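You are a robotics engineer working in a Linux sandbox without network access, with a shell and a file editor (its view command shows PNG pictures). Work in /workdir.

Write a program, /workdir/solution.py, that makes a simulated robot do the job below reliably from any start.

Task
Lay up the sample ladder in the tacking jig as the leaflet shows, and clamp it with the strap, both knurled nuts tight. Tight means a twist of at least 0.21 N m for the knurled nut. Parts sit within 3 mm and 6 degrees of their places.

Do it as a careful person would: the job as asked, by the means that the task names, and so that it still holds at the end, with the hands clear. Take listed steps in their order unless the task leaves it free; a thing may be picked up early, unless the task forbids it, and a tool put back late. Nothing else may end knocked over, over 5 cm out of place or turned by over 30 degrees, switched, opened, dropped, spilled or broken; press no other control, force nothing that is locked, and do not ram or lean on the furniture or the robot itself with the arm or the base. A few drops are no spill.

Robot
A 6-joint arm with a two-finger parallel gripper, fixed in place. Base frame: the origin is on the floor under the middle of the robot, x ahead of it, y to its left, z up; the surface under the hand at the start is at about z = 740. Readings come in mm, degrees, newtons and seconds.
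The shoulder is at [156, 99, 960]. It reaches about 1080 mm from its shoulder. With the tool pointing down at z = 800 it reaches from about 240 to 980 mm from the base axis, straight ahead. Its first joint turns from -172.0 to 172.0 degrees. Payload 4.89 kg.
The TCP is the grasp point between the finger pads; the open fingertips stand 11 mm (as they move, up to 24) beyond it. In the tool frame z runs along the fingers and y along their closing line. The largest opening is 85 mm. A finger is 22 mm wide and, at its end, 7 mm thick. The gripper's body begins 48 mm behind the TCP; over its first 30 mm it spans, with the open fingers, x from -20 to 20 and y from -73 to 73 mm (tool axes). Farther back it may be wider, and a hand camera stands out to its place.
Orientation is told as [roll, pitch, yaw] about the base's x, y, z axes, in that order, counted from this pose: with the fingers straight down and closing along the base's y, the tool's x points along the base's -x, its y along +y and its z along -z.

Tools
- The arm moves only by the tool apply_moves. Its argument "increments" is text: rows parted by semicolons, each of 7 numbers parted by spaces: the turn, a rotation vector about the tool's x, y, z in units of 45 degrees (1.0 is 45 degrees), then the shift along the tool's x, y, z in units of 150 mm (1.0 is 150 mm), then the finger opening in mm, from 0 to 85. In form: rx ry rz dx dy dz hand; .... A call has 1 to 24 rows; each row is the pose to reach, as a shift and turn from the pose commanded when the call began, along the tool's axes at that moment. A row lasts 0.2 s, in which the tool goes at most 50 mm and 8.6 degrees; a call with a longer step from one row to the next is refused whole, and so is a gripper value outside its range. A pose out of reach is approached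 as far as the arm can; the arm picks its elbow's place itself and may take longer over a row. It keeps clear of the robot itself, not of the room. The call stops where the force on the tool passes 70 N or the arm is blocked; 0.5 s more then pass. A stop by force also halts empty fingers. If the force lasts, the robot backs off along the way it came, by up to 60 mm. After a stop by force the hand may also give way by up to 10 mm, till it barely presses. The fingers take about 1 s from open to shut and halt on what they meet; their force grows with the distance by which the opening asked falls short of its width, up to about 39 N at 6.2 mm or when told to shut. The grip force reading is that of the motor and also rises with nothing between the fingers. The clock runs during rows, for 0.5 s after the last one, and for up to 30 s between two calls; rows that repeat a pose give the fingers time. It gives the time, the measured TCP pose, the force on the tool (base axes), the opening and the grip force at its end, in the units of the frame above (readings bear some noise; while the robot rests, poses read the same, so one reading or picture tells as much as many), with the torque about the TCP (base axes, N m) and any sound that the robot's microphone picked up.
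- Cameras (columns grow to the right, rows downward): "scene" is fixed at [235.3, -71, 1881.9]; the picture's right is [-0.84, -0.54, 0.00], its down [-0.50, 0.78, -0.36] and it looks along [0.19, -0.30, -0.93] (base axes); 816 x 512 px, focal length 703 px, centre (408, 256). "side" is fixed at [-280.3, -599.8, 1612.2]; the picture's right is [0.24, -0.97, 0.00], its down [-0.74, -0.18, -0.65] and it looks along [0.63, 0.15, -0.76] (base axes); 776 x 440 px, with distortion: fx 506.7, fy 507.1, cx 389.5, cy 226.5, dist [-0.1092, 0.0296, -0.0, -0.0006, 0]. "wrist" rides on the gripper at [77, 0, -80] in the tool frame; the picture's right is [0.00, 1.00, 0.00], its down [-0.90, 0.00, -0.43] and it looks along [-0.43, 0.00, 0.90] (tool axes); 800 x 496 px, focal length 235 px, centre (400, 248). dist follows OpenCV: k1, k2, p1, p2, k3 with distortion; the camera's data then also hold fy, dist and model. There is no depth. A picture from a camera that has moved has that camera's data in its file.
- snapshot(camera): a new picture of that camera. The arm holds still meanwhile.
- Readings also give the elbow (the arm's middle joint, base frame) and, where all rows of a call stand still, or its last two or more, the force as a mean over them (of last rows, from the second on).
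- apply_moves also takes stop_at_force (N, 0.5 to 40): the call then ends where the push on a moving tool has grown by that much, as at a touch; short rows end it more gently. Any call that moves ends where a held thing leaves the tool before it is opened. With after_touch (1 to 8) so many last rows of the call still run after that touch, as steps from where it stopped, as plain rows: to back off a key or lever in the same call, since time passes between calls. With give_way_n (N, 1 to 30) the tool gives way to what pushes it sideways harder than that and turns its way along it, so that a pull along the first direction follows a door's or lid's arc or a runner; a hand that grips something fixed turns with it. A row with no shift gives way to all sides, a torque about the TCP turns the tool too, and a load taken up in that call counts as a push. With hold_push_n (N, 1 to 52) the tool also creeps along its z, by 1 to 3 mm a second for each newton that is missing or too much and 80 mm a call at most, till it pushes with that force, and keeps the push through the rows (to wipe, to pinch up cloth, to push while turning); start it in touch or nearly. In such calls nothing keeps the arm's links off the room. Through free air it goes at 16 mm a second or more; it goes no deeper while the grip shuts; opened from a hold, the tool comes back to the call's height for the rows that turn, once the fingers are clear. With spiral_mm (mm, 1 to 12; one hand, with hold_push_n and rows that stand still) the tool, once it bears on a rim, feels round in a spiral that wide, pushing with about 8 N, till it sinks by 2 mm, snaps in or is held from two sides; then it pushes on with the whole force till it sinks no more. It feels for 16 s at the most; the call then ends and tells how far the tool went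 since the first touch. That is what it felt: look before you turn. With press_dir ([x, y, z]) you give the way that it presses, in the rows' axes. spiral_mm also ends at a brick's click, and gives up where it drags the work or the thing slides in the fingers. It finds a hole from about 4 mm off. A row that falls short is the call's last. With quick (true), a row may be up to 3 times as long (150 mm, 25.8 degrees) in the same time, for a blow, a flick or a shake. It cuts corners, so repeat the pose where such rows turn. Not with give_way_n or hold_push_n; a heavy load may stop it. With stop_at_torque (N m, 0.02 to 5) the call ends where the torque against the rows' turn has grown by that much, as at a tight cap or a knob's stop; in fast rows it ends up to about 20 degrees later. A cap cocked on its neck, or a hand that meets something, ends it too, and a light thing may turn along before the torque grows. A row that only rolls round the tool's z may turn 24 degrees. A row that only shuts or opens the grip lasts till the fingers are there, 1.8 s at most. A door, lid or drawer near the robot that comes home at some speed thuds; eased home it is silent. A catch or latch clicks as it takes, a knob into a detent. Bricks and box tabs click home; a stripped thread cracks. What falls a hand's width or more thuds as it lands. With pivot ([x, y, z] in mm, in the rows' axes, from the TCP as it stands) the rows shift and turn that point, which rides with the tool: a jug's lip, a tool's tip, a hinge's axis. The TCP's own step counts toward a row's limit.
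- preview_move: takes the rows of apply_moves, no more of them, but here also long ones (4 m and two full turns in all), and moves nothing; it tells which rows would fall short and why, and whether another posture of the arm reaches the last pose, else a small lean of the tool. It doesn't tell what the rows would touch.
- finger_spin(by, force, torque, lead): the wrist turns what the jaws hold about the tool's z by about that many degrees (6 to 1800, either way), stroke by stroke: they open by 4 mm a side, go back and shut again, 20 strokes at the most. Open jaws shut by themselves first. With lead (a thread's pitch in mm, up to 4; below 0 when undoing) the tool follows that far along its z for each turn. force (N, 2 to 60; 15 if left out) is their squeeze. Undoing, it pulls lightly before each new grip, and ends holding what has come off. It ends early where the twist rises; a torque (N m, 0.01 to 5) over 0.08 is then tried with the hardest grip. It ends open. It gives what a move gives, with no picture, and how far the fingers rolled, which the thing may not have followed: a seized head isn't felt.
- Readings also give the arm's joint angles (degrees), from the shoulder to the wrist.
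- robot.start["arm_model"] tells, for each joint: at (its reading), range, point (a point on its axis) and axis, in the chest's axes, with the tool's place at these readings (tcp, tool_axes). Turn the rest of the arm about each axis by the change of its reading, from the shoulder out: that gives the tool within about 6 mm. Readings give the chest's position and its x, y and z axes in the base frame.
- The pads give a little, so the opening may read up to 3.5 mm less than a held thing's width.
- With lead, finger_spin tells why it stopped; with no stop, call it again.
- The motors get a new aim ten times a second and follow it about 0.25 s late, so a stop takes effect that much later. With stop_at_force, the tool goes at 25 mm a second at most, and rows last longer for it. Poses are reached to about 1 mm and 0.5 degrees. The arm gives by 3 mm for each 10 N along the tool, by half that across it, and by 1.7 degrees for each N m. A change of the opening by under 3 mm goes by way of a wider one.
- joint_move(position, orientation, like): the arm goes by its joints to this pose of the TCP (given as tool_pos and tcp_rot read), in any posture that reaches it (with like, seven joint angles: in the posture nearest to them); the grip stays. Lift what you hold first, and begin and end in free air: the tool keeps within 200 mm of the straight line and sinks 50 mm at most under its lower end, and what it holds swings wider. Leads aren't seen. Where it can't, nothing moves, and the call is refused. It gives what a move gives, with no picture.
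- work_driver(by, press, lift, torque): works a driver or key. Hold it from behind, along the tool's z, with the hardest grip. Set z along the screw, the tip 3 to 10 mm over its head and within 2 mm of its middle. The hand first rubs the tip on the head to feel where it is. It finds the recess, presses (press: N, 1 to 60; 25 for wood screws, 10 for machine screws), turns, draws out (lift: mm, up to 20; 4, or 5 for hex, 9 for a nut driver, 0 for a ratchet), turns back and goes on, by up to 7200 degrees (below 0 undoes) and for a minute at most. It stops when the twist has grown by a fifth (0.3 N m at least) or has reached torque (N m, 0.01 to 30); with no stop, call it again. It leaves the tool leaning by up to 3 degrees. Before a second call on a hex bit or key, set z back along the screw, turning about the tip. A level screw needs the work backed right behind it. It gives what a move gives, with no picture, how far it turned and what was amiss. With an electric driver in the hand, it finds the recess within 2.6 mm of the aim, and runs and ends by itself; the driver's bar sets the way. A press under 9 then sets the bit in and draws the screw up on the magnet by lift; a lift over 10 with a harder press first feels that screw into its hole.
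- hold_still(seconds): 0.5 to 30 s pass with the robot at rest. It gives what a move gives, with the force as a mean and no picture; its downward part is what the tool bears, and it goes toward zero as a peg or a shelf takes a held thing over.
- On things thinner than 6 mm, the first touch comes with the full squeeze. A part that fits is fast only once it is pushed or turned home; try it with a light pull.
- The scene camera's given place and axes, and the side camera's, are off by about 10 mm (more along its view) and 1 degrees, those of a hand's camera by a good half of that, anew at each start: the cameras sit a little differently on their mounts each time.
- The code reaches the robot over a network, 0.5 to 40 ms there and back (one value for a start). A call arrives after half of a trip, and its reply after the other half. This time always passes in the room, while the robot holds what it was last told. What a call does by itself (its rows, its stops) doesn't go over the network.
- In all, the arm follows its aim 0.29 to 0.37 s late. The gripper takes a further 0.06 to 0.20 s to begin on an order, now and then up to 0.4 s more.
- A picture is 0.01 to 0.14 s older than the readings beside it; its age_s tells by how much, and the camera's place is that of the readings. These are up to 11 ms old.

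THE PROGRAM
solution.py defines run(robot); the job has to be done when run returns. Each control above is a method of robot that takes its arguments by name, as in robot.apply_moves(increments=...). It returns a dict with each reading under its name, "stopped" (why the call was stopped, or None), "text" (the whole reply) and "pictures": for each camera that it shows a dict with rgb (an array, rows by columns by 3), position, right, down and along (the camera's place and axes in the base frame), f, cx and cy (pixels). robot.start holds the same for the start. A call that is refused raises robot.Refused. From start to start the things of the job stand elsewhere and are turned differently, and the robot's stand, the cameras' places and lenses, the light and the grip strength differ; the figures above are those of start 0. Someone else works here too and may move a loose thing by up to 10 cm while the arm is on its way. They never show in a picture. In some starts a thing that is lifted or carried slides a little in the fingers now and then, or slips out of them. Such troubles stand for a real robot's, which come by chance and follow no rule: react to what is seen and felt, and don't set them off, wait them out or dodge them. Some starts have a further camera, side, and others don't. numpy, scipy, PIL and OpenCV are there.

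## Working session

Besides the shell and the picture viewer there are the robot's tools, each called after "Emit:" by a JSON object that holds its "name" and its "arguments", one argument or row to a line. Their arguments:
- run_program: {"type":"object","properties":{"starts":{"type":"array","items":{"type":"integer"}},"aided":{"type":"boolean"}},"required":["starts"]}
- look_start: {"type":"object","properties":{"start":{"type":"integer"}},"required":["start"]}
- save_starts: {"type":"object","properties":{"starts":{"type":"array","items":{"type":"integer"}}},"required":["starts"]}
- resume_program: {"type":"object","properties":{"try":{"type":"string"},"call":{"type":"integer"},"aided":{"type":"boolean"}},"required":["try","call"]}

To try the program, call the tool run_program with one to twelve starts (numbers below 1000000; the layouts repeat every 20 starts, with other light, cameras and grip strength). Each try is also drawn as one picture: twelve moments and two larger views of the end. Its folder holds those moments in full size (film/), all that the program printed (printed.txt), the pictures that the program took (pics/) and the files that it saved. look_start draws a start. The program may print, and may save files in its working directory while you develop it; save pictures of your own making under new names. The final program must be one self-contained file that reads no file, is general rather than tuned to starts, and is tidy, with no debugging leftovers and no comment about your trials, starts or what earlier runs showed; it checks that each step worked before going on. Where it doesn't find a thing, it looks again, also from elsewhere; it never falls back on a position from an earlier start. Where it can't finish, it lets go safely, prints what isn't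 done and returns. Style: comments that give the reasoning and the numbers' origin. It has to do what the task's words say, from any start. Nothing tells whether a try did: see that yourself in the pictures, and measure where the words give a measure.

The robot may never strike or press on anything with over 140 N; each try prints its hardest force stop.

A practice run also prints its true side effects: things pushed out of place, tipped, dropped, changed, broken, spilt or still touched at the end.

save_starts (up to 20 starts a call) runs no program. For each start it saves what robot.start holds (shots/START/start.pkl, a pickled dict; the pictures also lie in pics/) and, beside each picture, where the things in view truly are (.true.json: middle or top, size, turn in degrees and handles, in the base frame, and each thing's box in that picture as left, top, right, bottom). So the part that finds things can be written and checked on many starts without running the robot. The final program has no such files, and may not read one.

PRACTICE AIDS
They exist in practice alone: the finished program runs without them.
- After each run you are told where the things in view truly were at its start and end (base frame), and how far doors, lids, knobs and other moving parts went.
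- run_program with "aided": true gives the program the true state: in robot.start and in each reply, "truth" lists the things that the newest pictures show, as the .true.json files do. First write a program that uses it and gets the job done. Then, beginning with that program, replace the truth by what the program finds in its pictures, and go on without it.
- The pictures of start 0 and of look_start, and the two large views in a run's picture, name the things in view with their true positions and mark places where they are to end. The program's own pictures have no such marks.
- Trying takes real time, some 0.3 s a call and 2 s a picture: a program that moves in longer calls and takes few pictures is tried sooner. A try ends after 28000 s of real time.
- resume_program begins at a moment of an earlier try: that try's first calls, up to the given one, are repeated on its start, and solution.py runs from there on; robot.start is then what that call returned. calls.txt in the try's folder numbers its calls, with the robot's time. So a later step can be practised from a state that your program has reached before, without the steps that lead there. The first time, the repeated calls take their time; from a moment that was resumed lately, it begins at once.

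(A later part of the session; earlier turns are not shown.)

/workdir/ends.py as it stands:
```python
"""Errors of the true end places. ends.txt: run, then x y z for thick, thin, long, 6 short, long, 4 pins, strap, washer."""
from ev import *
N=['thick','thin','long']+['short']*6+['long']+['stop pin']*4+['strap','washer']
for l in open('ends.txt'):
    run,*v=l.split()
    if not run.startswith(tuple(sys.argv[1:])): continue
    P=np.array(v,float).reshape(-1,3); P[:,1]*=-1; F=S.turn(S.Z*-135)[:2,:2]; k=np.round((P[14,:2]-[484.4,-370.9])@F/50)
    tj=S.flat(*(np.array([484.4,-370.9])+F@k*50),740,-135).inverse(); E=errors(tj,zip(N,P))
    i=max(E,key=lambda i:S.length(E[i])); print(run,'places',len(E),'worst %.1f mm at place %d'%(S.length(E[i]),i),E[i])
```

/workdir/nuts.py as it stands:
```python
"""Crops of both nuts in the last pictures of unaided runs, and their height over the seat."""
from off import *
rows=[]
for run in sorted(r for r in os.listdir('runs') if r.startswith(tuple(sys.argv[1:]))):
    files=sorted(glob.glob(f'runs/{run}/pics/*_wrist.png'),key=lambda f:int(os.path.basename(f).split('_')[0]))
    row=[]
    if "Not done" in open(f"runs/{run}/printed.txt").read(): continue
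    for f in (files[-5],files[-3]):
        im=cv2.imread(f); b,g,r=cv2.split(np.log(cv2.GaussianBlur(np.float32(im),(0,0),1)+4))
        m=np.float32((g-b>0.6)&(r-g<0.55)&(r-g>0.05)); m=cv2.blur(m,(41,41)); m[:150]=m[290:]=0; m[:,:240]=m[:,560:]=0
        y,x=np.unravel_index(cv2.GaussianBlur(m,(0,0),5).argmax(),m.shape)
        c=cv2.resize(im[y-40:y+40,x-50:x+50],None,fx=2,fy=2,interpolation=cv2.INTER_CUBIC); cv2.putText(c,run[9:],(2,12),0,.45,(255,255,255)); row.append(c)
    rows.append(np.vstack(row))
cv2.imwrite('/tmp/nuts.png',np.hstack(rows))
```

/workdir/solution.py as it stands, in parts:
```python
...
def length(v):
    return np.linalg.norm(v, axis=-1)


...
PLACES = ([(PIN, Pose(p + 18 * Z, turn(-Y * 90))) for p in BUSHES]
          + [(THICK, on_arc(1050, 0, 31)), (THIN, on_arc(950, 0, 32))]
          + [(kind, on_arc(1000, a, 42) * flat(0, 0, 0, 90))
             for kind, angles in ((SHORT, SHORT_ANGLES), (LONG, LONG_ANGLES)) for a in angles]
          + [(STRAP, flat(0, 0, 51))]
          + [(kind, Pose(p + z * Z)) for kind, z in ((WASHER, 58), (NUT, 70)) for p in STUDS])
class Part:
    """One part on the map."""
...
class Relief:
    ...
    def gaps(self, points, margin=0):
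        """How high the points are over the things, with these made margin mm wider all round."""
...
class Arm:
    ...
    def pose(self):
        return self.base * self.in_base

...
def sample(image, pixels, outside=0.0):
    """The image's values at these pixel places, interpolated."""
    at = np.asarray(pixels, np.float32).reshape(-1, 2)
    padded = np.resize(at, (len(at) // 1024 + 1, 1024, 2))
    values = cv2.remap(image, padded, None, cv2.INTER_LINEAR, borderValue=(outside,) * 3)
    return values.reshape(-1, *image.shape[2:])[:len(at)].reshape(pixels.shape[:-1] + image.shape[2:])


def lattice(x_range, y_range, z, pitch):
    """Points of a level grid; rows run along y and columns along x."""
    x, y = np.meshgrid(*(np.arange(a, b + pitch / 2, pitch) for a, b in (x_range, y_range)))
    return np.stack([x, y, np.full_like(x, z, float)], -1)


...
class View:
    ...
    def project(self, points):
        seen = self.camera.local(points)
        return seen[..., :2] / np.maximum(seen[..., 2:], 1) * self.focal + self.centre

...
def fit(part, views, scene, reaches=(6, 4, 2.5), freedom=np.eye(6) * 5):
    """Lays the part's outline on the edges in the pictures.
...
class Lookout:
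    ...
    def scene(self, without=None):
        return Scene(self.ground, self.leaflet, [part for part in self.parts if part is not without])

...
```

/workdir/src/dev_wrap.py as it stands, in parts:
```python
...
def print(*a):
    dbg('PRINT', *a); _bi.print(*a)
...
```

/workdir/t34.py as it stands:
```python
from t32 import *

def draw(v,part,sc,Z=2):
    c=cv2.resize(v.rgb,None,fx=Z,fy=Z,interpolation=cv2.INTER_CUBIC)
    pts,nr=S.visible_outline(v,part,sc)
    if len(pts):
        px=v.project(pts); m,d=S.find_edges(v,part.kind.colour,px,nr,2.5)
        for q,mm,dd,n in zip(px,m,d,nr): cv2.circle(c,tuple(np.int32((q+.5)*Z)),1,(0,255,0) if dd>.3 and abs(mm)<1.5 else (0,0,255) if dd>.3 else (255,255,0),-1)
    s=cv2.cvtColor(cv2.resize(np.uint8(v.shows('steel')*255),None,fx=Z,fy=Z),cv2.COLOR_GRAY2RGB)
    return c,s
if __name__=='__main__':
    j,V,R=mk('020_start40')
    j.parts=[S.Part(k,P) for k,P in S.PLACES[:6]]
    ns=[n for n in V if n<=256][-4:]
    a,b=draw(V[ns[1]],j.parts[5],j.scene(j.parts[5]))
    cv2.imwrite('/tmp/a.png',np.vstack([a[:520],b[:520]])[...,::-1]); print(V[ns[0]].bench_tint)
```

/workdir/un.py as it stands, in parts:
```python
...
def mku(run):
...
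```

View /tmp/nuts.png

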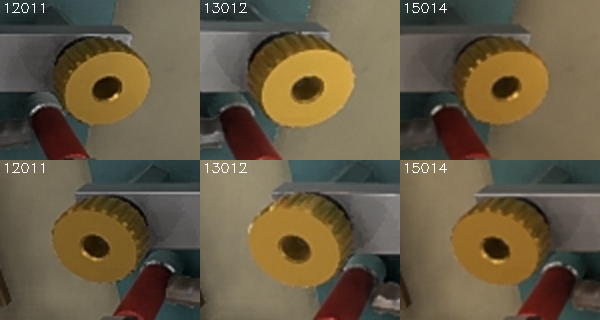

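Emit:
{"name": "run_program", "arguments": {
  "starts": [14013,16015,17016,18017]
}}

```text
start 14013: the program ran to its end; ended at 1372 s after 652 calls; force stops 0; side effects: none; picture: runs/032_start14013/film.png
truly, at the start (base frame, mm): thick curved bar middle [698.0, -125.0, 759.0], turned 135.0 degrees; thin curved bar middle [794.0, -119.0, 764.0], turned -45.0 degrees; long end bar middle [243.0, -479.0, 764.0], turned -135.0 degrees; short cross bar middle [197.0, -437.0, 764.0], turned -135.0 degrees; short cross bar middle [216.0, -461.0, 764.0], turned -135.0 degrees; short cross bar middle [264.0, -501.0, 764.0], turned -135.0 degrees; short cross bar middle [284.0, -525.0, 764.0], turned -135.0 degrees; short cross bar middle [326.0, -571.0, 764.0], turned -135.0 degrees; short cross bar middle [352.0, -588.0, 764.0], turned -135.0 degrees; long end bar middle [306.0, -547.0, 764.0], turned -135.0 degrees; stop pin middle [619.0, -730.0, 763.0], turned 121.0 degrees; stop pin middle [91.0, -520.0, 763.0], turned 132.0 degrees; stop pin middle [506.0, -750.0, 763.0], turned 63.0 degrees; stop pin middle [210.0, -685.0, 763.0], turned 81.0 degrees; hold-down strap middle [869.0, -43.0, 763.0], turned -45.0 degrees; clamp washer middle [441.0, -579.0, 759.0], turned -135.0 degrees
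truly, at the end (base frame, mm): thick curved bar middle [595.0, -341.0, 771.0], turned -135.0 degrees; thin curved bar middle [524.0, -270.0, 772.0], turned -135.0 degrees; long end bar middle [449.0, -410.0, 782.0], turned -54.0 degrees; short cross bar middle [484.0, -382.0, 782.0], turned -51.0 degrees; short cross bar middle [518.0, -355.0, 782.0], turned 131.0 degrees; short cross bar middle [550.0, -325.0, 782.0], turned -46.0 degrees; short cross bar middle [609.0, -263.0, 782.0], turned 139.0 degrees; short cross bar middle [580.0, -295.0, 782.0], turned -44.0 degrees; short cross bar middle [637.0, -229.0, 782.0], turned 142.0 degrees; long end bar middle [665.0, -195.0, 782.0], turned 144.0 degrees; stop pin middle [644.0, -136.0, 776.0], turned 121.0 degrees; stop pin middle [391.0, -390.0, 776.0], turned 132.0 degrees; stop pin middle [727.0, -193.0, 776.0], turned 63.0 degrees; stop pin middle [448.0, -472.0, 776.0], turned 80.0 degrees; hold-down strap middle [555.0, -301.0, 790.0], turned -135.0 degrees; clamp washer middle [693.0, -162.0, 797.0], turned -135.0 degrees
The ladder is laid up and clamped.

start 16015: the program ran to its end; ended at 1348 s after 657 calls; force stops 0; side effects: none; picture: runs/032_start16015/film.png
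truly, at the start (base frame, mm): thick curved bar middle [829.0, -83.0, 765.0], turned -45.0 degrees; thin curved bar middle [825.0, -169.0, 764.0], turned 128.0 degrees; long end bar middle [243.0, -479.0, 764.0], turned -135.0 degrees; short cross bar middle [197.0, -437.0, 764.0], turned -135.0 degrees; short cross bar middle [217.0, -461.0, 764.0], turned -135.0 degrees; short cross bar middle [265.0, -500.0, 764.0], turned -135.0 degrees; short cross bar middle [284.0, -525.0, 764.0], turned -135.0 degrees; short cross bar middle [326.0, -571.0, 764.0], turned -135.0 degrees; short cross bar middle [352.0, -588.0, 764.0], turned -135.0 degrees; long end bar middle [306.0, -546.0, 764.0], turned -135.0 degrees; stop pin middle [481.0, -703.0, 763.0], turned 69.0 degrees; stop pin middle [529.0, -554.0, 763.0], turned 55.0 degrees; stop pin middle [197.0, -695.0, 763.0], turned -8.0 degrees; stop pin middle [484.0, -753.0, 763.0], turned -93.0 degrees; hold-down strap middle [869.0, -43.0, 763.0], turned -45.0 degrees; clamp washer middle [441.0, -579.0, 759.0], turned -135.0 degrees
truly, at the end (base frame, mm): thick curved bar middle [594.0, -340.0, 771.0], turned -135.0 degrees; thin curved bar middle [525.0, -268.0, 772.0], turned -135.0 degrees; long end bar middle [449.0, -409.0, 782.0], turned 126.0 degrees; short cross bar middle [484.0, -384.0, 782.0], turned 129.0 degrees; short cross bar middle [517.0, -355.0, 782.0], turned 131.0 degrees; short cross bar middle [549.0, -325.0, 782.0], turned 134.0 degrees; short cross bar middle [610.0, -262.0, 782.0], turned -41.0 degrees; short cross bar middle [580.0, -295.0, 782.0], turned -44.0 degrees; short cross bar middle [638.0, -229.0, 782.0], turned -39.0 degrees; long end bar middle [664.0, -194.0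, 782.0], turned -36.0 degrees; stop pin middle [727.0, -193.0, 776.0], turned 69.0 degrees; stop pin middle [645.0, -136.0, 776.0], turned 56.0 degrees; stop pin middle [391.0, -390.0, 776.0], turned -11.0 degrees; stop pin middle [448.0, -472.0, 776.0], turned -91.0 degrees; hold-down strap middle [555.0, -301.0, 790.0], turned 45.0 degrees; clamp washer middle [693.0, -162.0, 797.0], turned -135.0 degrees
The ladder is laid up and clamped.

start 17016: the program ran to its end; ended at 1376 s after 689 calls; force stops 0; side effects: none; picture: runs/032_start17016/film.png
truly, at the start (base frame, mm): thick curved bar middle [688.0, -153.0, 765.0], turned -45.0 degrees; thin curved bar middle [621.0, -198.0, 758.0], turned -59.0 degrees; long end bar middle [101.0, -549.0, 764.0], turned -135.0 degrees; short cross bar middle [55.0, -508.0, 764.0], turned -135.0 degrees; short cross bar middle [81.0, -526.0, 764.0], turned -135.0 degrees; short cross bar middle [123.0, -571.0, 764.0], turned -135.0 degrees; short cross bar middle [143.0, -595.0, 764.0], turned -135.0 degrees; short cross bar middle [185.0, -641.0, 764.0], turned -135.0 degrees; short cross bar middle [211.0, -659.0, 764.0], turned -135.0 degrees; long end bar middle [165.0, -617.0, 764.0], turned -135.0 degrees; stop pin middle [-39.0, -629.0, 763.0], turned -32.0 degrees; stop pin middle [377.0, -758.0, 763.0], turned -99.0 degrees; stop pin middle [127.0, -759.0, 763.0], turned 102.0 degrees; stop pin middle [450.0, -597.0, 763.0], turned 150.0 degrees; hold-down strap middle [728.0, -114.0, 763.0], turned -45.0 degrees; clamp washer middle [299.0, -650.0, 759.0], turned -135.0 degrees
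truly, at the end (base frame, mm): thick curved bar middle [454.0, -410.0, 771.0], turned -135.0 degrees; thin curved bar middle [383.0, -340.0, 772.0], turned -135.0 degrees; long end bar middle [308.0, -480.0, 782.0], turned 126.0 degrees; short cross bar middle [342.0, -454.0, 782.0], turned 128.0 degrees; short cross bar middle [376.0, -425.0, 782.0], turned 131.0 degrees; short cross bar middle [408.0, -397.0, 782.0], turned 133.0 degrees; short cross bar middle [468.0, -333.0, 782.0], turned 139.0 degrees; short cross bar middle [439.0, -365.0, 782.0], turned 136.0 degrees; short cross bar middle [497.0, -300.0, 782.0], turned 141.0 degrees; long end bar middle [522.0, -265.0, 782.0], turned 144.0 degrees; stop pin middle [306.0, -543.0, 776.0], turned -32.0 degrees; stop pin middle [585.0, -264.0, 776.0], turned -99.0 degrees; stop pin middle [249.0, -460.0, 776.0], turned 102.0 degrees; stop pin middle [503.0, -207.0, 776.0], turned 150.0 degrees; hold-down strap middle [414.0, -371.0, 791.0], turned -135.0 degrees; clamp washer middle [551.0, -233.0, 798.0], turned -135.0 degrees
The ladder is laid up and clamped.

start 18017: the program ran to its end; ended at 1492 s after 756 calls; force stops 0; side effects: none; picture: runs/032_start18017/film.png
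truly, at the start (base frame, mm): thick curved bar middle [829.0, -83.0, 765.0], turned -45.0 degrees; thin curved bar middle [683.0, -131.0, 755.0], turned -20.0 degrees; long end bar middle [243.0, -479.0, 764.0], turned -135.0 degrees; short cross bar middle [197.0, -437.0, 764.0], turned -135.0 degrees; short cross bar middle [216.0, -461.0, 764.0], turned -135.0 degrees; short cross bar middle [264.0, -501.0, 764.0], turned -135.0 degrees; short cross bar middle [284.0, -525.0, 764.0], turned -135.0 degrees; short cross bar middle [326.0, -571.0, 764.0], turned -135.0 degrees; short cross bar middle [366.0, -574.0, 764.0], turned -135.0 degrees; long end bar middle [306.0, -547.0, 764.0], turned -135.0 degrees; stop pin middle [635.0, -499.0, 763.0], turned -110.0 degrees; stop pin middle [554.0, -505.0, 763.0], turned -33.0 degrees; stop pin middle [485.0, -544.0, 763.0], turned -4.0 degrees; stop pin middle [396.0, -808.0, 763.0], turned 71.0 degrees; hold-down strap middle [869.0, -43.0, 763.0], turned -45.0 degrees; clamp washer middle [441.0, -579.0, 759.0], turned -135.0 degrees
truly, at the end (base frame, mm): thick curved bar middle [594.0, -340.0, 771.0], turned -135.0 degrees; thin curved bar middle [524.0, -270.0, 772.0], turned -135.0 degrees; long end bar middle [449.0, -409.0, 782.0], turned 126.0 degrees; short cross bar middle [484.0, -383.0, 782.0], turned 129.0 degrees; short cross bar middle [516.0, -355.0, 782.0], turned 131.0 degrees; short cross bar middle [549.0, -325.0, 782.0], turned 134.0 degrees; short cross bar middle [610.0, -263.0, 782.0], turned 139.0 degrees; short cross bar middle [580.0, -295.0, 782.0], turned 137.0 degrees; short cross bar middle [637.0, -229.0, 782.0], turned -39.0 degrees; long end bar middle [665.0, -195.0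, 782.0], turned -36.0 degrees; stop pin middle [644.0, -136.0, 776.0], turned -108.0 degrees; stop pin middle [726.0, -193.0, 776.0], turned -33.0 degrees; stop pin middle [391.0, -390.0, 776.0], turned -8.0 degrees; stop pin middle [448.0, -472.0, 776.0], turned 72.0 degrees; hold-down strap middle [555.0, -301.0, 790.0], turned 45.0 degrees; clamp washer middle [693.0, -162.0, 797.0], turned -135.0 degrees
Setback with a knurled nut: it is not where it was
The ladder is laid up and clamped.
```

```bash
cd /workdir && cat >> ends.txt <<'EOF'
032_14013 595 341 771 524 270 772 449 410 782 484 382 782 518 355 782 550 325 782 609 263 782 580 295 782 637 229 782 665 195 782 644 136 776 391 390 776 727 193 776 448 472 776 555 301 790 693 162 797
032_16015 594 340 771 525 268 772 449 409 782 484 384 782 517 355 782 549 325 782 610 262 782 580 295 782 638 229 782 664 194 782 727 193 776 645 136 776 391 390 776 448 472 776 555 301 790 693 162 797
032_17016 454 410 771 383 340 772 308 480 782 342 454 782 376 425 782 408 397 782 468 333 782 439 365 782 497 300 782 522 265 782 306 543 776 585 264 776 249 460 776 503 207 776 414 371 791 551 233 798
032_18017 594 340 771 524 270 772 449 409 782 484 383 782 516 355 782 549 325 782 610 263 782 580 295 782 637 229 782 665 195 782 644 136 776 726 193 776 391 390 776 448 472 776 555 301 790 693 162 797
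EOF
python3 ends.py 032; python3 nuts.py 032
```

```text
032_14013 places 16 worst 1.6 mm at place 4 [0.7 1.5 0. ]
032_16015 places 16 worst 1.5 mm at place 5 [-1.5 -0.4  0. ]
032_17016 places 16 worst 1.1 mm at place 9 [ 0.7 -0.8  0. ]
032_18017 places 16 worst 1.4 mm at place 10 [-0.7 -1.2  0. ]
```

View /tmp/nuts.png

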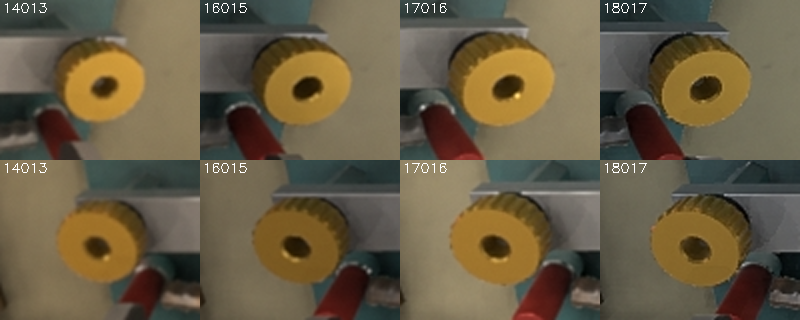

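Emit:
{"name": "run_program", "arguments": {
  "starts": [19018,20019,21020,22021]
}}

```text
start 19018: the program ran to its end; ended at 1356 s after 653 calls; force stops 0; side effects: none; picture: runs/033_start19018/film.png
truly, at the start (base frame, mm): thick curved bar middle [865.0, -118.0, 765.0], turned -45.0 degrees; thin curved bar middle [776.0, -328.0, 761.0], turned 34.0 degrees; long end bar middle [278.0, -514.0, 764.0], turned -135.0 degrees; short cross bar middle [232.0, -472.0, 764.0], turned -135.0 degrees; short cross bar middle [252.0, -496.0, 764.0], turned -135.0 degrees; short cross bar middle [300.0, -536.0, 764.0], turned -135.0 degrees; short cross bar middle [320.0, -560.0, 764.0], turned -135.0 degrees; short cross bar middle [362.0, -606.0, 764.0], turned -135.0 degrees; short cross bar middle [388.0, -624.0, 764.0], turned -135.0 degrees; long end bar middle [342.0, -582.0, 764.0], turned -135.0 degrees; stop pin middle [808.0, -417.0, 763.0], turned 38.0 degrees; stop pin middle [275.0, -736.0, 763.0], turned -156.0 degrees; stop pin middle [580.0, -544.0, 763.0], turned -78.0 degrees; stop pin middle [558.0, -861.0, 763.0], turned 8.0 degrees; hold-down strap middle [904.0, -78.0, 763.0], turned -45.0 degrees; clamp washer middle [476.0, -614.0, 759.0], turned -135.0 degrees
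truly, at the end (base frame, mm): thick curved bar middle [630.0, -375.0, 771.0], turned -135.0 degrees; thin curved bar middle [560.0, -306.0, 772.0], turned -135.0 degrees; long end bar middle [485.0, -445.0, 782.0], turned 127.0 degrees; short cross bar middle [518.0, -418.0, 782.0], turned 129.0 degrees; short cross bar middle [554.0, -390.0, 782.0], turned 131.0 degrees; short cross bar middle [584.0, -360.0, 782.0], turned 134.0 degrees; short cross bar middle [645.0, -297.0, 782.0], turned 139.0 degrees; short cross bar middle [615.0, -330.0, 782.0], turned 136.0 degrees; short cross bar middle [673.0, -264.0, 782.0], turned 141.0 degrees; long end bar middle [699.0, -230.0, 782.0], turned -36.0 degrees; stop pin middle [680.0, -172.0, 776.0], turned 38.0 degrees; stop pin middle [426.0, -425.0, 776.0], turned -156.0 degrees; stop pin middle [762.0, -228.0, 776.0], turned -78.0 degrees; stop pin middle [483.0, -507.0, 776.0], turned 84.0 degrees; hold-down strap middle [590.0, -336.0, 790.0], turned 45.0 degrees; clamp washer middle [728.0, -198.0, 797.0], turned -135.0 degrees
The ladder is laid up and clamped.

start 20019: the program ran to its end; ended at 1333 s after 647 calls; force stops 0; side effects: none; picture: runs/033_start20019/film.png
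truly, at the start (base frame, mm): thick curved bar middle [900.0, -154.0, 765.0], turned -45.0 degrees; thin curved bar middle [811.0, -350.0, 746.0], turned -132.0 degrees; long end bar middle [313.0, -549.0, 764.0], turned -135.0 degrees; short cross bar middle [267.0, -508.0, 764.0], turned -135.0 degrees; short cross bar middle [287.0, -532.0, 764.0], turned -135.0 degrees; short cross bar middle [335.0, -571.0, 764.0], turned -135.0 degrees; short cross bar middle [355.0, -595.0, 764.0], turned -135.0 degrees; short cross bar middle [397.0, -641.0, 764.0], turned -135.0 degrees; short cross bar middle [423.0, -659.0, 764.0], turned -135.0 degrees; long end bar middle [377.0, -617.0, 764.0], turned -135.0 degrees; stop pin middle [673.0, -551.0, 763.0], turned 29.0 degrees; stop pin middle [587.0, -786.0, 763.0], turned -119.0 degrees; stop pin middle [614.0, -638.0, 763.0], turned 43.0 degrees; stop pin middle [669.0, -630.0, 763.0], turned 101.0 degrees; hold-down strap middle [940.0, -114.0, 763.0], turned -45.0 degrees; clamp washer middle [511.0, -650.0, 759.0], turned -135.0 degrees
truly, at the end (base frame, mm): thick curved bar middle [665.0, -410.0, 771.0], turned -135.0 degrees; thin curved bar middle [595.0, -341.0, 772.0], turned -135.0 degrees; long end bar middle [520.0, -480.0, 782.0], turned -54.0 degrees; short cross bar middle [555.0, -454.0, 782.0], turned 129.0 degrees; short cross bar middle [587.0, -426.0, 782.0], turned 131.0 degrees; short cross bar middle [620.0, -397.0, 782.0], turned 134.0 degrees; short cross bar middle [681.0, -333.0, 782.0], turned 139.0 degrees; short cross bar middle [651.0, -366.0, 782.0], turned 136.0 degrees; short cross bar middle [708.0, -299.0, 782.0], turned 141.0 degrees; long end bar middle [736.0, -266.0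, 782.0], turned -36.0 degrees; stop pin middle [715.0, -207.0, 776.0], turned 29.0 degrees; stop pin middle [518.0, -543.0, 776.0], turned -120.0 degrees; stop pin middle [462.0, -460.0, 776.0], turned 43.0 degrees; stop pin middle [798.0, -264.0, 776.0], turned 101.0 degrees; hold-down strap middle [626.0, -372.0, 790.0], turned 45.0 degrees; clamp washer middle [764.0, -234.0, 797.0], turned -135.0 degrees
The ladder is laid up and clamped.

start 21020: the program ran to its end; ended at 1296 s after 636 calls; force stops 0; side effects: none; picture: runs/033_start21020/film.png
truly, at the start (base frame, mm): thick curved bar middle [759.0, -153.0, 765.0], turned -45.0 degrees; thin curved bar middle [723.0, -189.0, 764.0], turned -45.0 degrees; long end bar middle [172.0, -549.0, 764.0], turned -135.0 degrees; short cross bar middle [126.0, -508.0, 764.0], turned -135.0 degrees; short cross bar middle [146.0, -532.0, 764.0], turned -135.0 degrees; short cross bar middle [194.0, -571.0, 764.0], turned -135.0 degrees; short cross bar middle [214.0, -595.0, 764.0], turned -135.0 degrees; short cross bar middle [256.0, -641.0, 764.0], turned -135.0 degrees; short cross bar middle [282.0, -659.0, 764.0], turned -135.0 degrees; long end bar middle [236.0, -617.0, 764.0], turned -135.0 degrees; stop pin middle [263.0, -815.0, 763.0], turned -82.0 degrees; stop pin middle [576.0, -566.0, 763.0], turned -11.0 degrees; stop pin middle [513.0, -567.0, 763.0], turned 21.0 degrees; stop pin middle [119.0, -669.0, 763.0], turned 140.0 degrees; hold-down strap middle [798.0, -114.0, 763.0], turned -45.0 degrees; clamp washer middle [370.0, -650.0, 759.0], turned -135.0 degrees
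truly, at the end (base frame, mm): thick curved bar middle [524.0, -410.0, 771.0], turned -135.0 degrees; thin curved bar middle [454.0, -341.0, 772.0], turned -135.0 degrees; long end bar middle [378.0, -480.0, 782.0], turned -54.0 degrees; short cross bar middle [413.0, -454.0, 782.0], turned 129.0 degrees; short cross bar middle [446.0, -425.0, 782.0], turned 132.0 degrees; short cross bar middle [478.0, -397.0, 782.0], turned 134.0 degrees; short cross bar middle [539.0, -334.0, 782.0], turned 139.0 degrees; short cross bar middle [508.0, -365.0, 782.0], turned 136.0 degrees; short cross bar middle [567.0, -299.0, 782.0], turned 141.0 degrees; long end bar middle [593.0, -265.0, 782.0], turned 144.0 degrees; stop pin middle [377.0, -543.0, 776.0], turned -81.0 degrees; stop pin middle [574.0, -207.0, 776.0], turned -11.0 degrees; stop pin middle [656.0, -264.0, 776.0], turned 21.0 degrees; stop pin middle [320.0, -461.0, 776.0], turned 140.0 degrees; hold-down strap middle [485.0, -370.0, 790.0], turned -135.0 degrees; clamp washer middle [622.0, -233.0, 797.0], turned -135.0 degrees
The ladder is laid up and clamped.

start 22021: the program ran to its end; ended at 1478 s after 726 calls; force stops 0; side effects: none; picture: runs/033_start22021/film.png
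truly, at the start (base frame, mm): thick curved bar middle [900.0, -83.0, 765.0], turned -45.0 degrees; thin curved bar middle [925.0, 46.0, 746.0], turned 137.0 degrees; long end bar middle [313.0, -479.0, 764.0], turned -135.0 degrees; short cross bar middle [264.0, -440.0, 764.0], turned -134.0 degrees; short cross bar middle [296.0, -454.0, 764.0], turned -135.0 degrees; short cross bar middle [335.0, -500.0, 764.0], turned -135.0 degrees; short cross bar middle [355.0, -525.0, 764.0], turned -135.0 degrees; short cross bar middle [397.0, -570.0, 764.0], turned -135.0 degrees; short cross bar middle [423.0, -588.0, 764.0], turned -135.0 degrees; long end bar middle [377.0, -546.0, 764.0], turned -135.0 degrees; stop pin middle [609.0, -514.0, 763.0], turned 167.0 degrees; stop pin middle [423.0, -672.0, 771.0], turned -45.0 degrees; stop pin middle [637.0, -817.0, 763.0], turned 99.0 degrees; stop pin middle [570.0, -756.0, 763.0], turned -172.0 degrees; hold-down strap middle [940.0, -43.0, 763.0], turned -45.0 degrees; clamp washer middle [511.0, -579.0, 759.0], turned -135.0 degrees
truly, at the end (base frame, mm): thick curved bar middle [667.0, -339.0, 771.0], turned -135.0 degrees; thin curved bar middle [595.0, -270.0, 772.0], turned -135.0 degrees; long end bar middle [521.0, -410.0, 782.0], turned 126.0 degrees; short cross bar middle [555.0, -382.0, 782.0], turned -51.0 degrees; short cross bar middle [588.0, -356.0, 782.0], turned -49.0 degrees; short cross bar middle [620.0, -325.0, 782.0], turned -46.0 degrees; short cross bar middle [681.0, -263.0, 782.0], turned 139.0 degrees; short cross bar middle [651.0, -294.0, 782.0], turned 136.0 degrees; short cross bar middle [708.0, -229.0, 782.0], turned 141.0 degrees; long end bar middle [735.0, -195.0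, 782.0], turned -36.0 degrees; stop pin middle [715.0, -136.0, 776.0], turned 108.0 degrees; stop pin middle [797.0, -193.0, 776.0], turned -45.0 degrees; stop pin middle [519.0, -472.0, 776.0], turned 174.0 degrees; stop pin middle [462.0, -389.0, 776.0], turned -171.0 degrees; hold-down strap middle [627.0, -300.0, 790.0], turned -135.0 degrees; clamp washer middle [488.0, -439.0, 797.0], turned -135.0 degrees
Setback with a stop pin: stopped in row 10: the held thing left the tool; the commanded pose is now the measured one
Setback with a stop pin: it has moved
The ladder is laid up and clamped.
```

```bash
cd /workdir && cat >> ends.txt <<'EOF'
033_19018 630 375 771 560 306 772 485 445 782 518 418 782 554 390 782 584 360 782 645 297 782 615 330 782 673 264 782 699 230 782 680 172 776 426 425 776 762 228 776 483 507 776 590 336 790 728 198 797
033_20019 665 410 771 595 341 772 520 480 782 555 454 782 587 426 782 620 397 782 681 333 782 651 366 782 708 299 782 736 266 782 715 207 776 518 543 776 462 460 776 798 264 776 626 372 790 764 234 797
033_21020 524 410 771 454 341 772 378 480 782 413 454 782 446 425 782 478 397 782 539 334 782 508 365 782 567 299 782 593 265 782 377 543 776 574 207 776 656 264 776 320 461 776 485 370 790 622 233 797
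033_22021 667 339 771 595 270 772 521 410 782 555 382 782 588 356 782 620 325 782 681 263 782 651 294 782 708 229 782 735 195 782 715 136 776 797 193 776 519 472 776 462 389 776 627 300 790 488 439 797
EOF
python3 ends.py 033; python3 nuts.py 033
```

```text
033_19018 places 16 worst 1.3 mm at place 5 [0.7 1.2 0. ]
033_20019 places 16 worst 1.5 mm at place 14 [ 0.7  0.9 -1. ]
033_21020 places 16 worst 1.7 mm at place 8 [-1.3 -1.1  0. ]
033_22021 places 16 worst 1.9 mm at place 4 [-1.7  1.   0. ]
```

View /tmp/nuts.png

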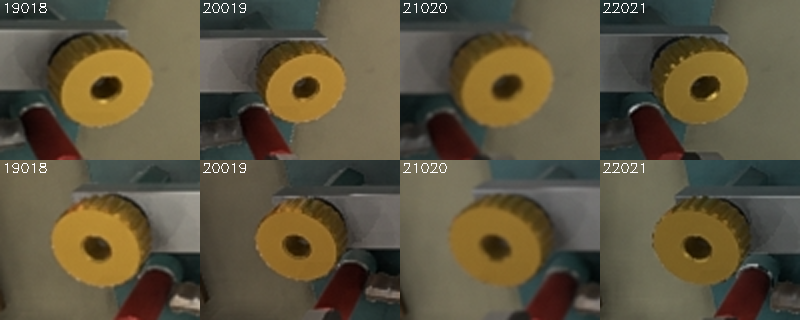

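Emit:
{"name": "run_program", "arguments": {
  "starts": [23022,24023,25026,26029]
}}

```text
start 23022: the program ran to its end; ended at 1334 s after 631 calls; force stops 0; side effects: none; picture: runs/034_start23022/film.png
truly, at the start (base frame, mm): thick curved bar middle [723.0, -189.0, 765.0], turned -45.0 degrees; thin curved bar middle [594.0, -236.0, 761.0], turned -29.0 degrees; long end bar middle [136.0, -585.0, 764.0], turned -135.0 degrees; short cross bar middle [91.0, -543.0, 764.0], turned -135.0 degrees; short cross bar middle [110.0, -567.0, 764.0], turned -135.0 degrees; short cross bar middle [158.0, -607.0, 764.0], turned -135.0 degrees; short cross bar middle [178.0, -631.0, 764.0], turned -135.0 degrees; short cross bar middle [220.0, -677.0, 764.0], turned -135.0 degrees; short cross bar middle [246.0, -694.0, 764.0], turned -135.0 degrees; long end bar middle [200.0, -653.0, 764.0], turned -135.0 degrees; stop pin middle [237.0, -931.0, 763.0], turned 175.0 degrees; stop pin middle [346.0, -854.0, 763.0], turned 135.0 degrees; stop pin middle [432.0, -883.0, 763.0], turned 57.0 degrees; stop pin middle [398.0, -803.0, 763.0], turned 17.0 degrees; hold-down strap middle [763.0, -149.0, 763.0], turned -45.0 degrees; clamp washer middle [334.0, -685.0, 759.0], turned -135.0 degrees
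truly, at the end (base frame, mm): thick curved bar middle [488.0, -446.0, 771.0], turned -135.0 degrees; thin curved bar middle [418.0, -375.0, 772.0], turned -135.0 degrees; long end bar middle [343.0, -517.0, 782.0], turned -54.0 degrees; short cross bar middle [378.0, -489.0, 782.0], turned -51.0 degrees; short cross bar middle [411.0, -462.0, 782.0], turned 131.0 degrees; short cross bar middle [443.0, -432.0, 782.0], turned 134.0 degrees; short cross bar middle [504.0, -369.0, 782.0], turned 139.0 degrees; short cross bar middle [474.0, -401.0, 782.0], turned -44.0 degrees; short cross bar middle [532.0, -335.0, 782.0], turned -39.0 degrees; long end bar middle [558.0, -301.0, 782.0], turned -36.0 degrees; stop pin middle [342.0, -578.0, 776.0], turned 175.0 degrees; stop pin middle [285.0, -496.0, 776.0], turned 134.0 degrees; stop pin middle [620.0, -300.0, 776.0], turned 57.0 degrees; stop pin middle [538.0, -243.0, 776.0], turned 16.0 degrees; hold-down strap middle [449.0, -407.0, 791.0], turned -135.0 degrees; clamp washer middle [587.0, -269.0, 798.0], turned -135.0 degrees
The ladder is laid up and clamped.

start 24023: the program ran to its end; ended at 1404 s after 681 calls; force stops 0; side effects: none; picture: runs/034_start24023/film.png
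truly, at the start (base frame, mm): thick curved bar middle [759.0, -153.0, 765.0], turned -45.0 degrees; thin curved bar middle [498.0, -370.0, 758.0], turned 45.0 degrees; long end bar middle [172.0, -549.0, 764.0], turned -135.0 degrees; short cross bar middle [126.0, -508.0, 764.0], turned -135.0 degrees; short cross bar middle [146.0, -532.0, 764.0], turned -135.0 degrees; short cross bar middle [194.0, -571.0, 764.0], turned -135.0 degrees; short cross bar middle [214.0, -595.0, 764.0], turned -135.0 degrees; short cross bar middle [256.0, -641.0, 764.0], turned -135.0 degrees; short cross bar middle [282.0, -659.0, 764.0], turned -135.0 degrees; long end bar middle [236.0, -617.0, 764.0], turned -135.0 degrees; stop pin middle [188.0, -775.0, 763.0], turned 3.0 degrees; stop pin middle [289.0, -518.0, 753.0], turned -78.0 degrees; stop pin middle [234.0, -815.0, 763.0], turned -129.0 degrees; stop pin middle [514.0, -599.0, 763.0], turned -138.0 degrees; hold-down strap middle [798.0, -114.0, 763.0], turned -45.0 degrees; clamp washer middle [370.0, -650.0, 759.0], turned -135.0 degrees
truly, at the end (base frame, mm): thick curved bar middle [524.0, -411.0, 771.0], turned -135.0 degrees; thin curved bar middle [454.0, -341.0, 772.0], turned -135.0 degrees; long end bar middle [379.0, -481.0, 782.0], turned 126.0 degrees; short cross bar middle [413.0, -454.0, 782.0], turned 128.0 degrees; short cross bar middle [447.0, -426.0, 782.0], turned 131.0 degrees; short cross bar middle [479.0, -396.0, 782.0], turned 134.0 degrees; short cross bar middle [539.0, -333.0, 782.0], turned 139.0 degrees; short cross bar middle [509.0, -365.0, 782.0], turned 136.0 degrees; short cross bar middle [568.0, -300.0, 782.0], turned 141.0 degrees; long end bar middle [593.0, -265.0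, 782.0], turned 144.0 degrees; stop pin middle [320.0, -460.0, 776.0], turned 5.0 degrees; stop pin middle [656.0, -263.0, 776.0], turned -26.0 degrees; stop pin middle [377.0, -543.0, 776.0], turned -129.0 degrees; stop pin middle [574.0, -207.0, 776.0], turned -138.0 degrees; hold-down strap middle [485.0, -371.0, 791.0], turned 45.0 degrees; clamp washer middle [622.0, -233.0, 798.0], turned -136.0 degrees
The ladder is laid up and clamped.

start 25026: the program ran to its end; ended at 1470 s after 720 calls; force stops 0; side effects: none; picture: runs/034_start25026/film.png
truly, at the start (base frame, mm): thick curved bar middle [758.0, -83.0, 765.0], turned -45.0 degrees; thin curved bar middle [656.0, -122.0, 746.0], turned 131.0 degrees; long end bar middle [172.0, -479.0, 764.0], turned -135.0 degrees; short cross bar middle [126.0, -437.0, 764.0], turned -135.0 degrees; short cross bar middle [153.0, -455.0, 764.0], turned -135.0 degrees; short cross bar middle [194.0, -501.0, 764.0], turned -135.0 degrees; short cross bar middle [214.0, -525.0, 764.0], turned -135.0 degrees; short cross bar middle [255.0, -571.0, 764.0], turned -135.0 degrees; short cross bar middle [281.0, -588.0, 764.0], turned -135.0 degrees; long end bar middle [235.0, -547.0, 764.0], turned -135.0 degrees; stop pin middle [589.0, -439.0, 763.0], turned 116.0 degrees; stop pin middle [256.0, -321.0, 763.0], turned -57.0 degrees; stop pin middle [416.0, -601.0, 771.0], turned 86.0 degrees; stop pin middle [455.0, -712.0, 748.0], turned -61.0 degrees; hold-down strap middle [798.0, -43.0, 763.0], turned -45.0 degrees; clamp washer middle [370.0, -579.0, 759.0], turned -135.0 degrees
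truly, at the end (base frame, mm): thick curved bar middle [525.0, -339.0, 771.0], turned -135.0 degrees; thin curved bar middle [454.0, -270.0, 772.0], turned -135.0 degrees; long end bar middle [378.0, -409.0, 782.0], turned 126.0 degrees; short cross bar middle [413.0, -383.0, 782.0], turned 129.0 degrees; short cross bar middle [446.0, -355.0, 782.0], turned -49.0 degrees; short cross bar middle [479.0, -326.0, 782.0], turned 134.0 degrees; short cross bar middle [539.0, -263.0, 782.0], turned 139.0 degrees; short cross bar middle [510.0, -295.0, 782.0], turned 136.0 degrees; short cross bar middle [567.0, -230.0, 782.0], turned 141.0 degrees; long end bar middle [593.0, -194.0, 782.0], turned 144.0 degrees; stop pin middle [573.0, -136.0, 776.0], turned 116.0 degrees; stop pin middle [656.0, -193.0, 776.0], turned -56.0 degrees; stop pin middle [320.0, -390.0, 776.0], turned 85.0 degrees; stop pin middle [377.0, -472.0, 776.0], turned 42.0 degrees; hold-down strap middle [484.0, -300.0, 790.0], turned 45.0 degrees; clamp washer middle [622.0, -163.0, 797.0], turned -135.0 degrees
The ladder is laid up and clamped.

start 26029: the program ran to its end; ended at 1375 s after 690 calls; force stops 0; side effects: none; picture: runs/034_start26029/film.png
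truly, at the start (base frame, mm): thick curved bar middle [829.0, -83.0, 765.0], turned -45.0 degrees; thin curved bar middle [739.0, -170.0, 758.0], turned 138.0 degrees; long end bar middle [243.0, -479.0, 764.0], turned -135.0 degrees; short cross bar middle [197.0, -437.0, 764.0], turned -135.0 degrees; short cross bar middle [216.0, -461.0, 764.0], turned -135.0 degrees; short cross bar middle [264.0, -501.0, 764.0], turned -135.0 degrees; short cross bar middle [284.0, -525.0, 764.0], turned -135.0 degrees; short cross bar middle [326.0, -571.0, 764.0], turned -135.0 degrees; short cross bar middle [352.0, -588.0, 764.0], turned -135.0 degrees; long end bar middle [306.0, -547.0, 764.0], turned -135.0 degrees; stop pin middle [295.0, -778.0, 763.0], turned -172.0 degrees; stop pin middle [322.0, -326.0, 763.0], turned -18.0 degrees; stop pin middle [402.0, -784.0, 763.0], turned -149.0 degrees; stop pin middle [218.0, -687.0, 763.0], turned 127.0 degrees; hold-down strap middle [869.0, -43.0, 763.0], turned -45.0 degrees; clamp washer middle [441.0, -579.0, 759.0], turned -135.0 degrees
truly, at the end (base frame, mm): thick curved bar middle [594.0, -340.0, 771.0], turned -135.0 degrees; thin curved bar middle [524.0, -271.0, 772.0], turned -135.0 degrees; long end bar middle [449.0, -409.0, 782.0], turned -54.0 degrees; short cross bar middle [483.0, -383.0, 782.0], turned 129.0 degrees; short cross bar middle [518.0, -355.0, 782.0], turned 131.0 degrees; short cross bar middle [548.0, -326.0, 782.0], turned 134.0 degrees; short cross bar middle [609.0, -262.0, 782.0], turned -41.0 degrees; short cross bar middle [581.0, -295.0, 782.0], turned -44.0 degrees; short cross bar middle [638.0, -230.0, 782.0], turned -39.0 degrees; long end bar middle [665.0, -194.0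, 782.0], turned -36.0 degrees; stop pin middle [448.0, -472.0, 776.0], turned -172.0 degrees; stop pin middle [645.0, -136.0, 776.0], turned -17.0 degrees; stop pin middle [726.0, -193.0, 776.0], turned -148.0 degrees; stop pin middle [391.0, -390.0, 776.0], turned 127.0 degrees; hold-down strap middle [555.0, -300.0, 791.0], turned -135.0 degrees; clamp washer middle [693.0, -163.0, 798.0], turned -137.0 degrees
The ladder is laid up and clamped.
```

```bash
cd /workdir && cat >> ends.txt <<'EOF'
034_23022 488 446 771 418 375 772 343 517 782 378 489 782 411 462 782 443 432 782 504 369 782 474 401 782 532 335 782 558 301 782 342 578 776 285 496 776 620 300 776 538 243 776 449 407 791 587 269 798
034_24023 524 411 771 454 341 772 379 481 782 413 454 782 447 426 782 479 396 782 539 333 782 509 365 782 568 300 782 593 265 782 320 460 776 656 263 776 377 543 776 574 207 776 485 371 791 622 233 798
034_25026 525 339 771 454 270 772 378 409 782 413 383 782 446 355 782 479 326 782 539 263 782 510 295 782 567 230 782 593 194 782 573 136 776 656 193 776 320 390 776 377 472 776 484 300 790 622 163 797
034_26029 594 340 771 524 271 772 449 409 782 483 383 782 518 355 782 548 326 782 609 262 782 581 295 782 638 230 782 665 194 782 448 472 776 645 136 776 726 193 776 391 390 776 555 300 791 693 163 798
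EOF
python3 ends.py 034; cat > t50.py <<'EOF'
from un import *
cols=[]
for run in sorted(r for r in os.listdir('runs') if r.startswith(tuple(sys.argv[1:]))):
    j,V=mku(run); L=list(V.values()); j.parts=[S.Part(k,P) for k,P in S.PLACES[:15]]; sc=j.scene(); col=[]; gaps=[]
    for i in (15,16):
        w=S.Part(*S.PLACES[i]); near=[v for v in L[-70:] if S.length(v.tool.p-w.pose.p)<115 and v.tool.p[2]>119]
        v=max(near,key=lambda v:S.fit(w,[v],sc,[2.5],np.eye(6)[:3])[1] or 0)
        col.append(S.sample(v.rgb,v.project(w.pose.p+S.lattice((-20,20),(-16,16),2,.5))))
    for i in (17,18):
        n=S.Part(*S.PLACES[i]); p,a=S.fit(n,L[-7:],sc,(4,2.5),np.eye(6)[:3]*3); gaps.append(p.p-n.pose.p)
        v=min(L[-7:],key=lambda v:S.length(v.tool.p-n.pose.p-[0,50,0])); col.append(S.sample(v.rgb,v.project(n.pose.p+S.lattice((-20,20),(-16,16),5,.5))))
    print(run[9:],'nuts off their seats',*gaps); cols.append(np.vstack(col))
cv2.imwrite('/tmp/a.png',np.hstack(cols)[...,::-1])
EOF
python3 t50.py 032 033 034; cmp solution.py bak/final_030.py && cmp solution.py runs/034_start26029/solution.py
```

```text
034_23022 places 16 worst 1.6 mm at place 13 [ 1.1 -1.2  0. ]
034_24023 places 16 worst 1.0 mm at place 5 [0.4 1.  0. ]
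034_25026 places 16 worst 1.4 mm at place 4 [-1.3  0.6  0. ]
034_26029 places 16 worst 1.7 mm at place 9 [-0.5 -1.6  0. ]
14013 nuts off their seats [-0.2 -0.  -0.6] [0.1 0.2 0.1]
16015 nuts off their seats [ 0.1 -0.  -0.5] [ 0.   0.2 -0.1]
17016 nuts off their seats [-0.1  0.2 -0.2] [ 0.   0.  -0.6]
18017 nuts off their seats [ 0.1 -0.1 -0.6] [ 0.1 -0.  -0.4]
19018 nuts off their seats [ 0.2  0.1 -0.5] [ 0.1  0.3 -0.4]
20019 nuts off their seats [-0.   0.  -0.2] [ 0.   0.2 -0.3]
21020 nuts off their seats [-0.1 -0.2 -0.4] [-0.1  0.3 -0.6]
22021 nuts off their seats [-0.1 -0.2 -0.2] [-0.3  0.1 -0.4]
23022 nuts off their seats [0. 0. 0.] [ 0.1 -0.1 -0. ]
24023 nuts off their seats [ 0.2  0.2 -0.2] [ 0.1 -0.  -0.3]
25026 nuts off their seats [ 0.  -0.1 -0.6] [ 0.1 -0.2 -0.1]
26029 nuts off their seats [ 0.2 -0.   0. ] [ 0.2  0.2 -0.3]
```

View /tmp/a.png

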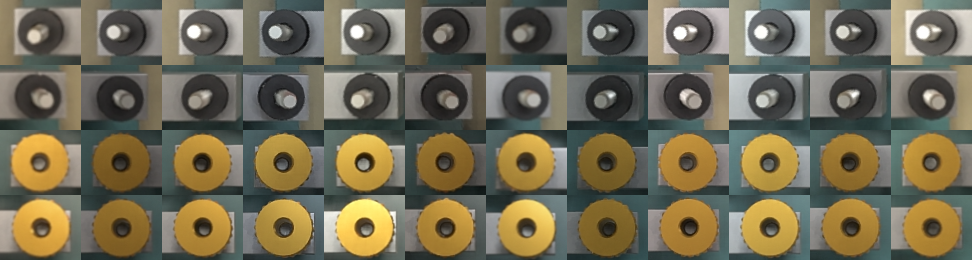

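```bash
cd /workdir && cmp solution.py bak/final_030.py && echo "identical to tested file" && python3 -c "import ast;ast.parse(open('solution.py').read());print('parses')" && wc -l solution.py && grep -nE "open\(|pickle|imread|imwrite|truth|dbg|\.save\(|np\.load" solution.py | head -20; grep -nE "^(import|from) " solution.py
```

```text
identical to tested file
parses
1919 solution.py
18:import collections
19:import contextlib
20:import functools
21:import itertools
23:import cv2
24:import numpy as np
25:from scipy import ndimage
26:from scipy.optimize import least_squares
27:from scipy.sparse.csgraph import dijkstra
28:from scipy.spatial import ConvexHull
29:from scipy.spatial.transform import Rotation
```

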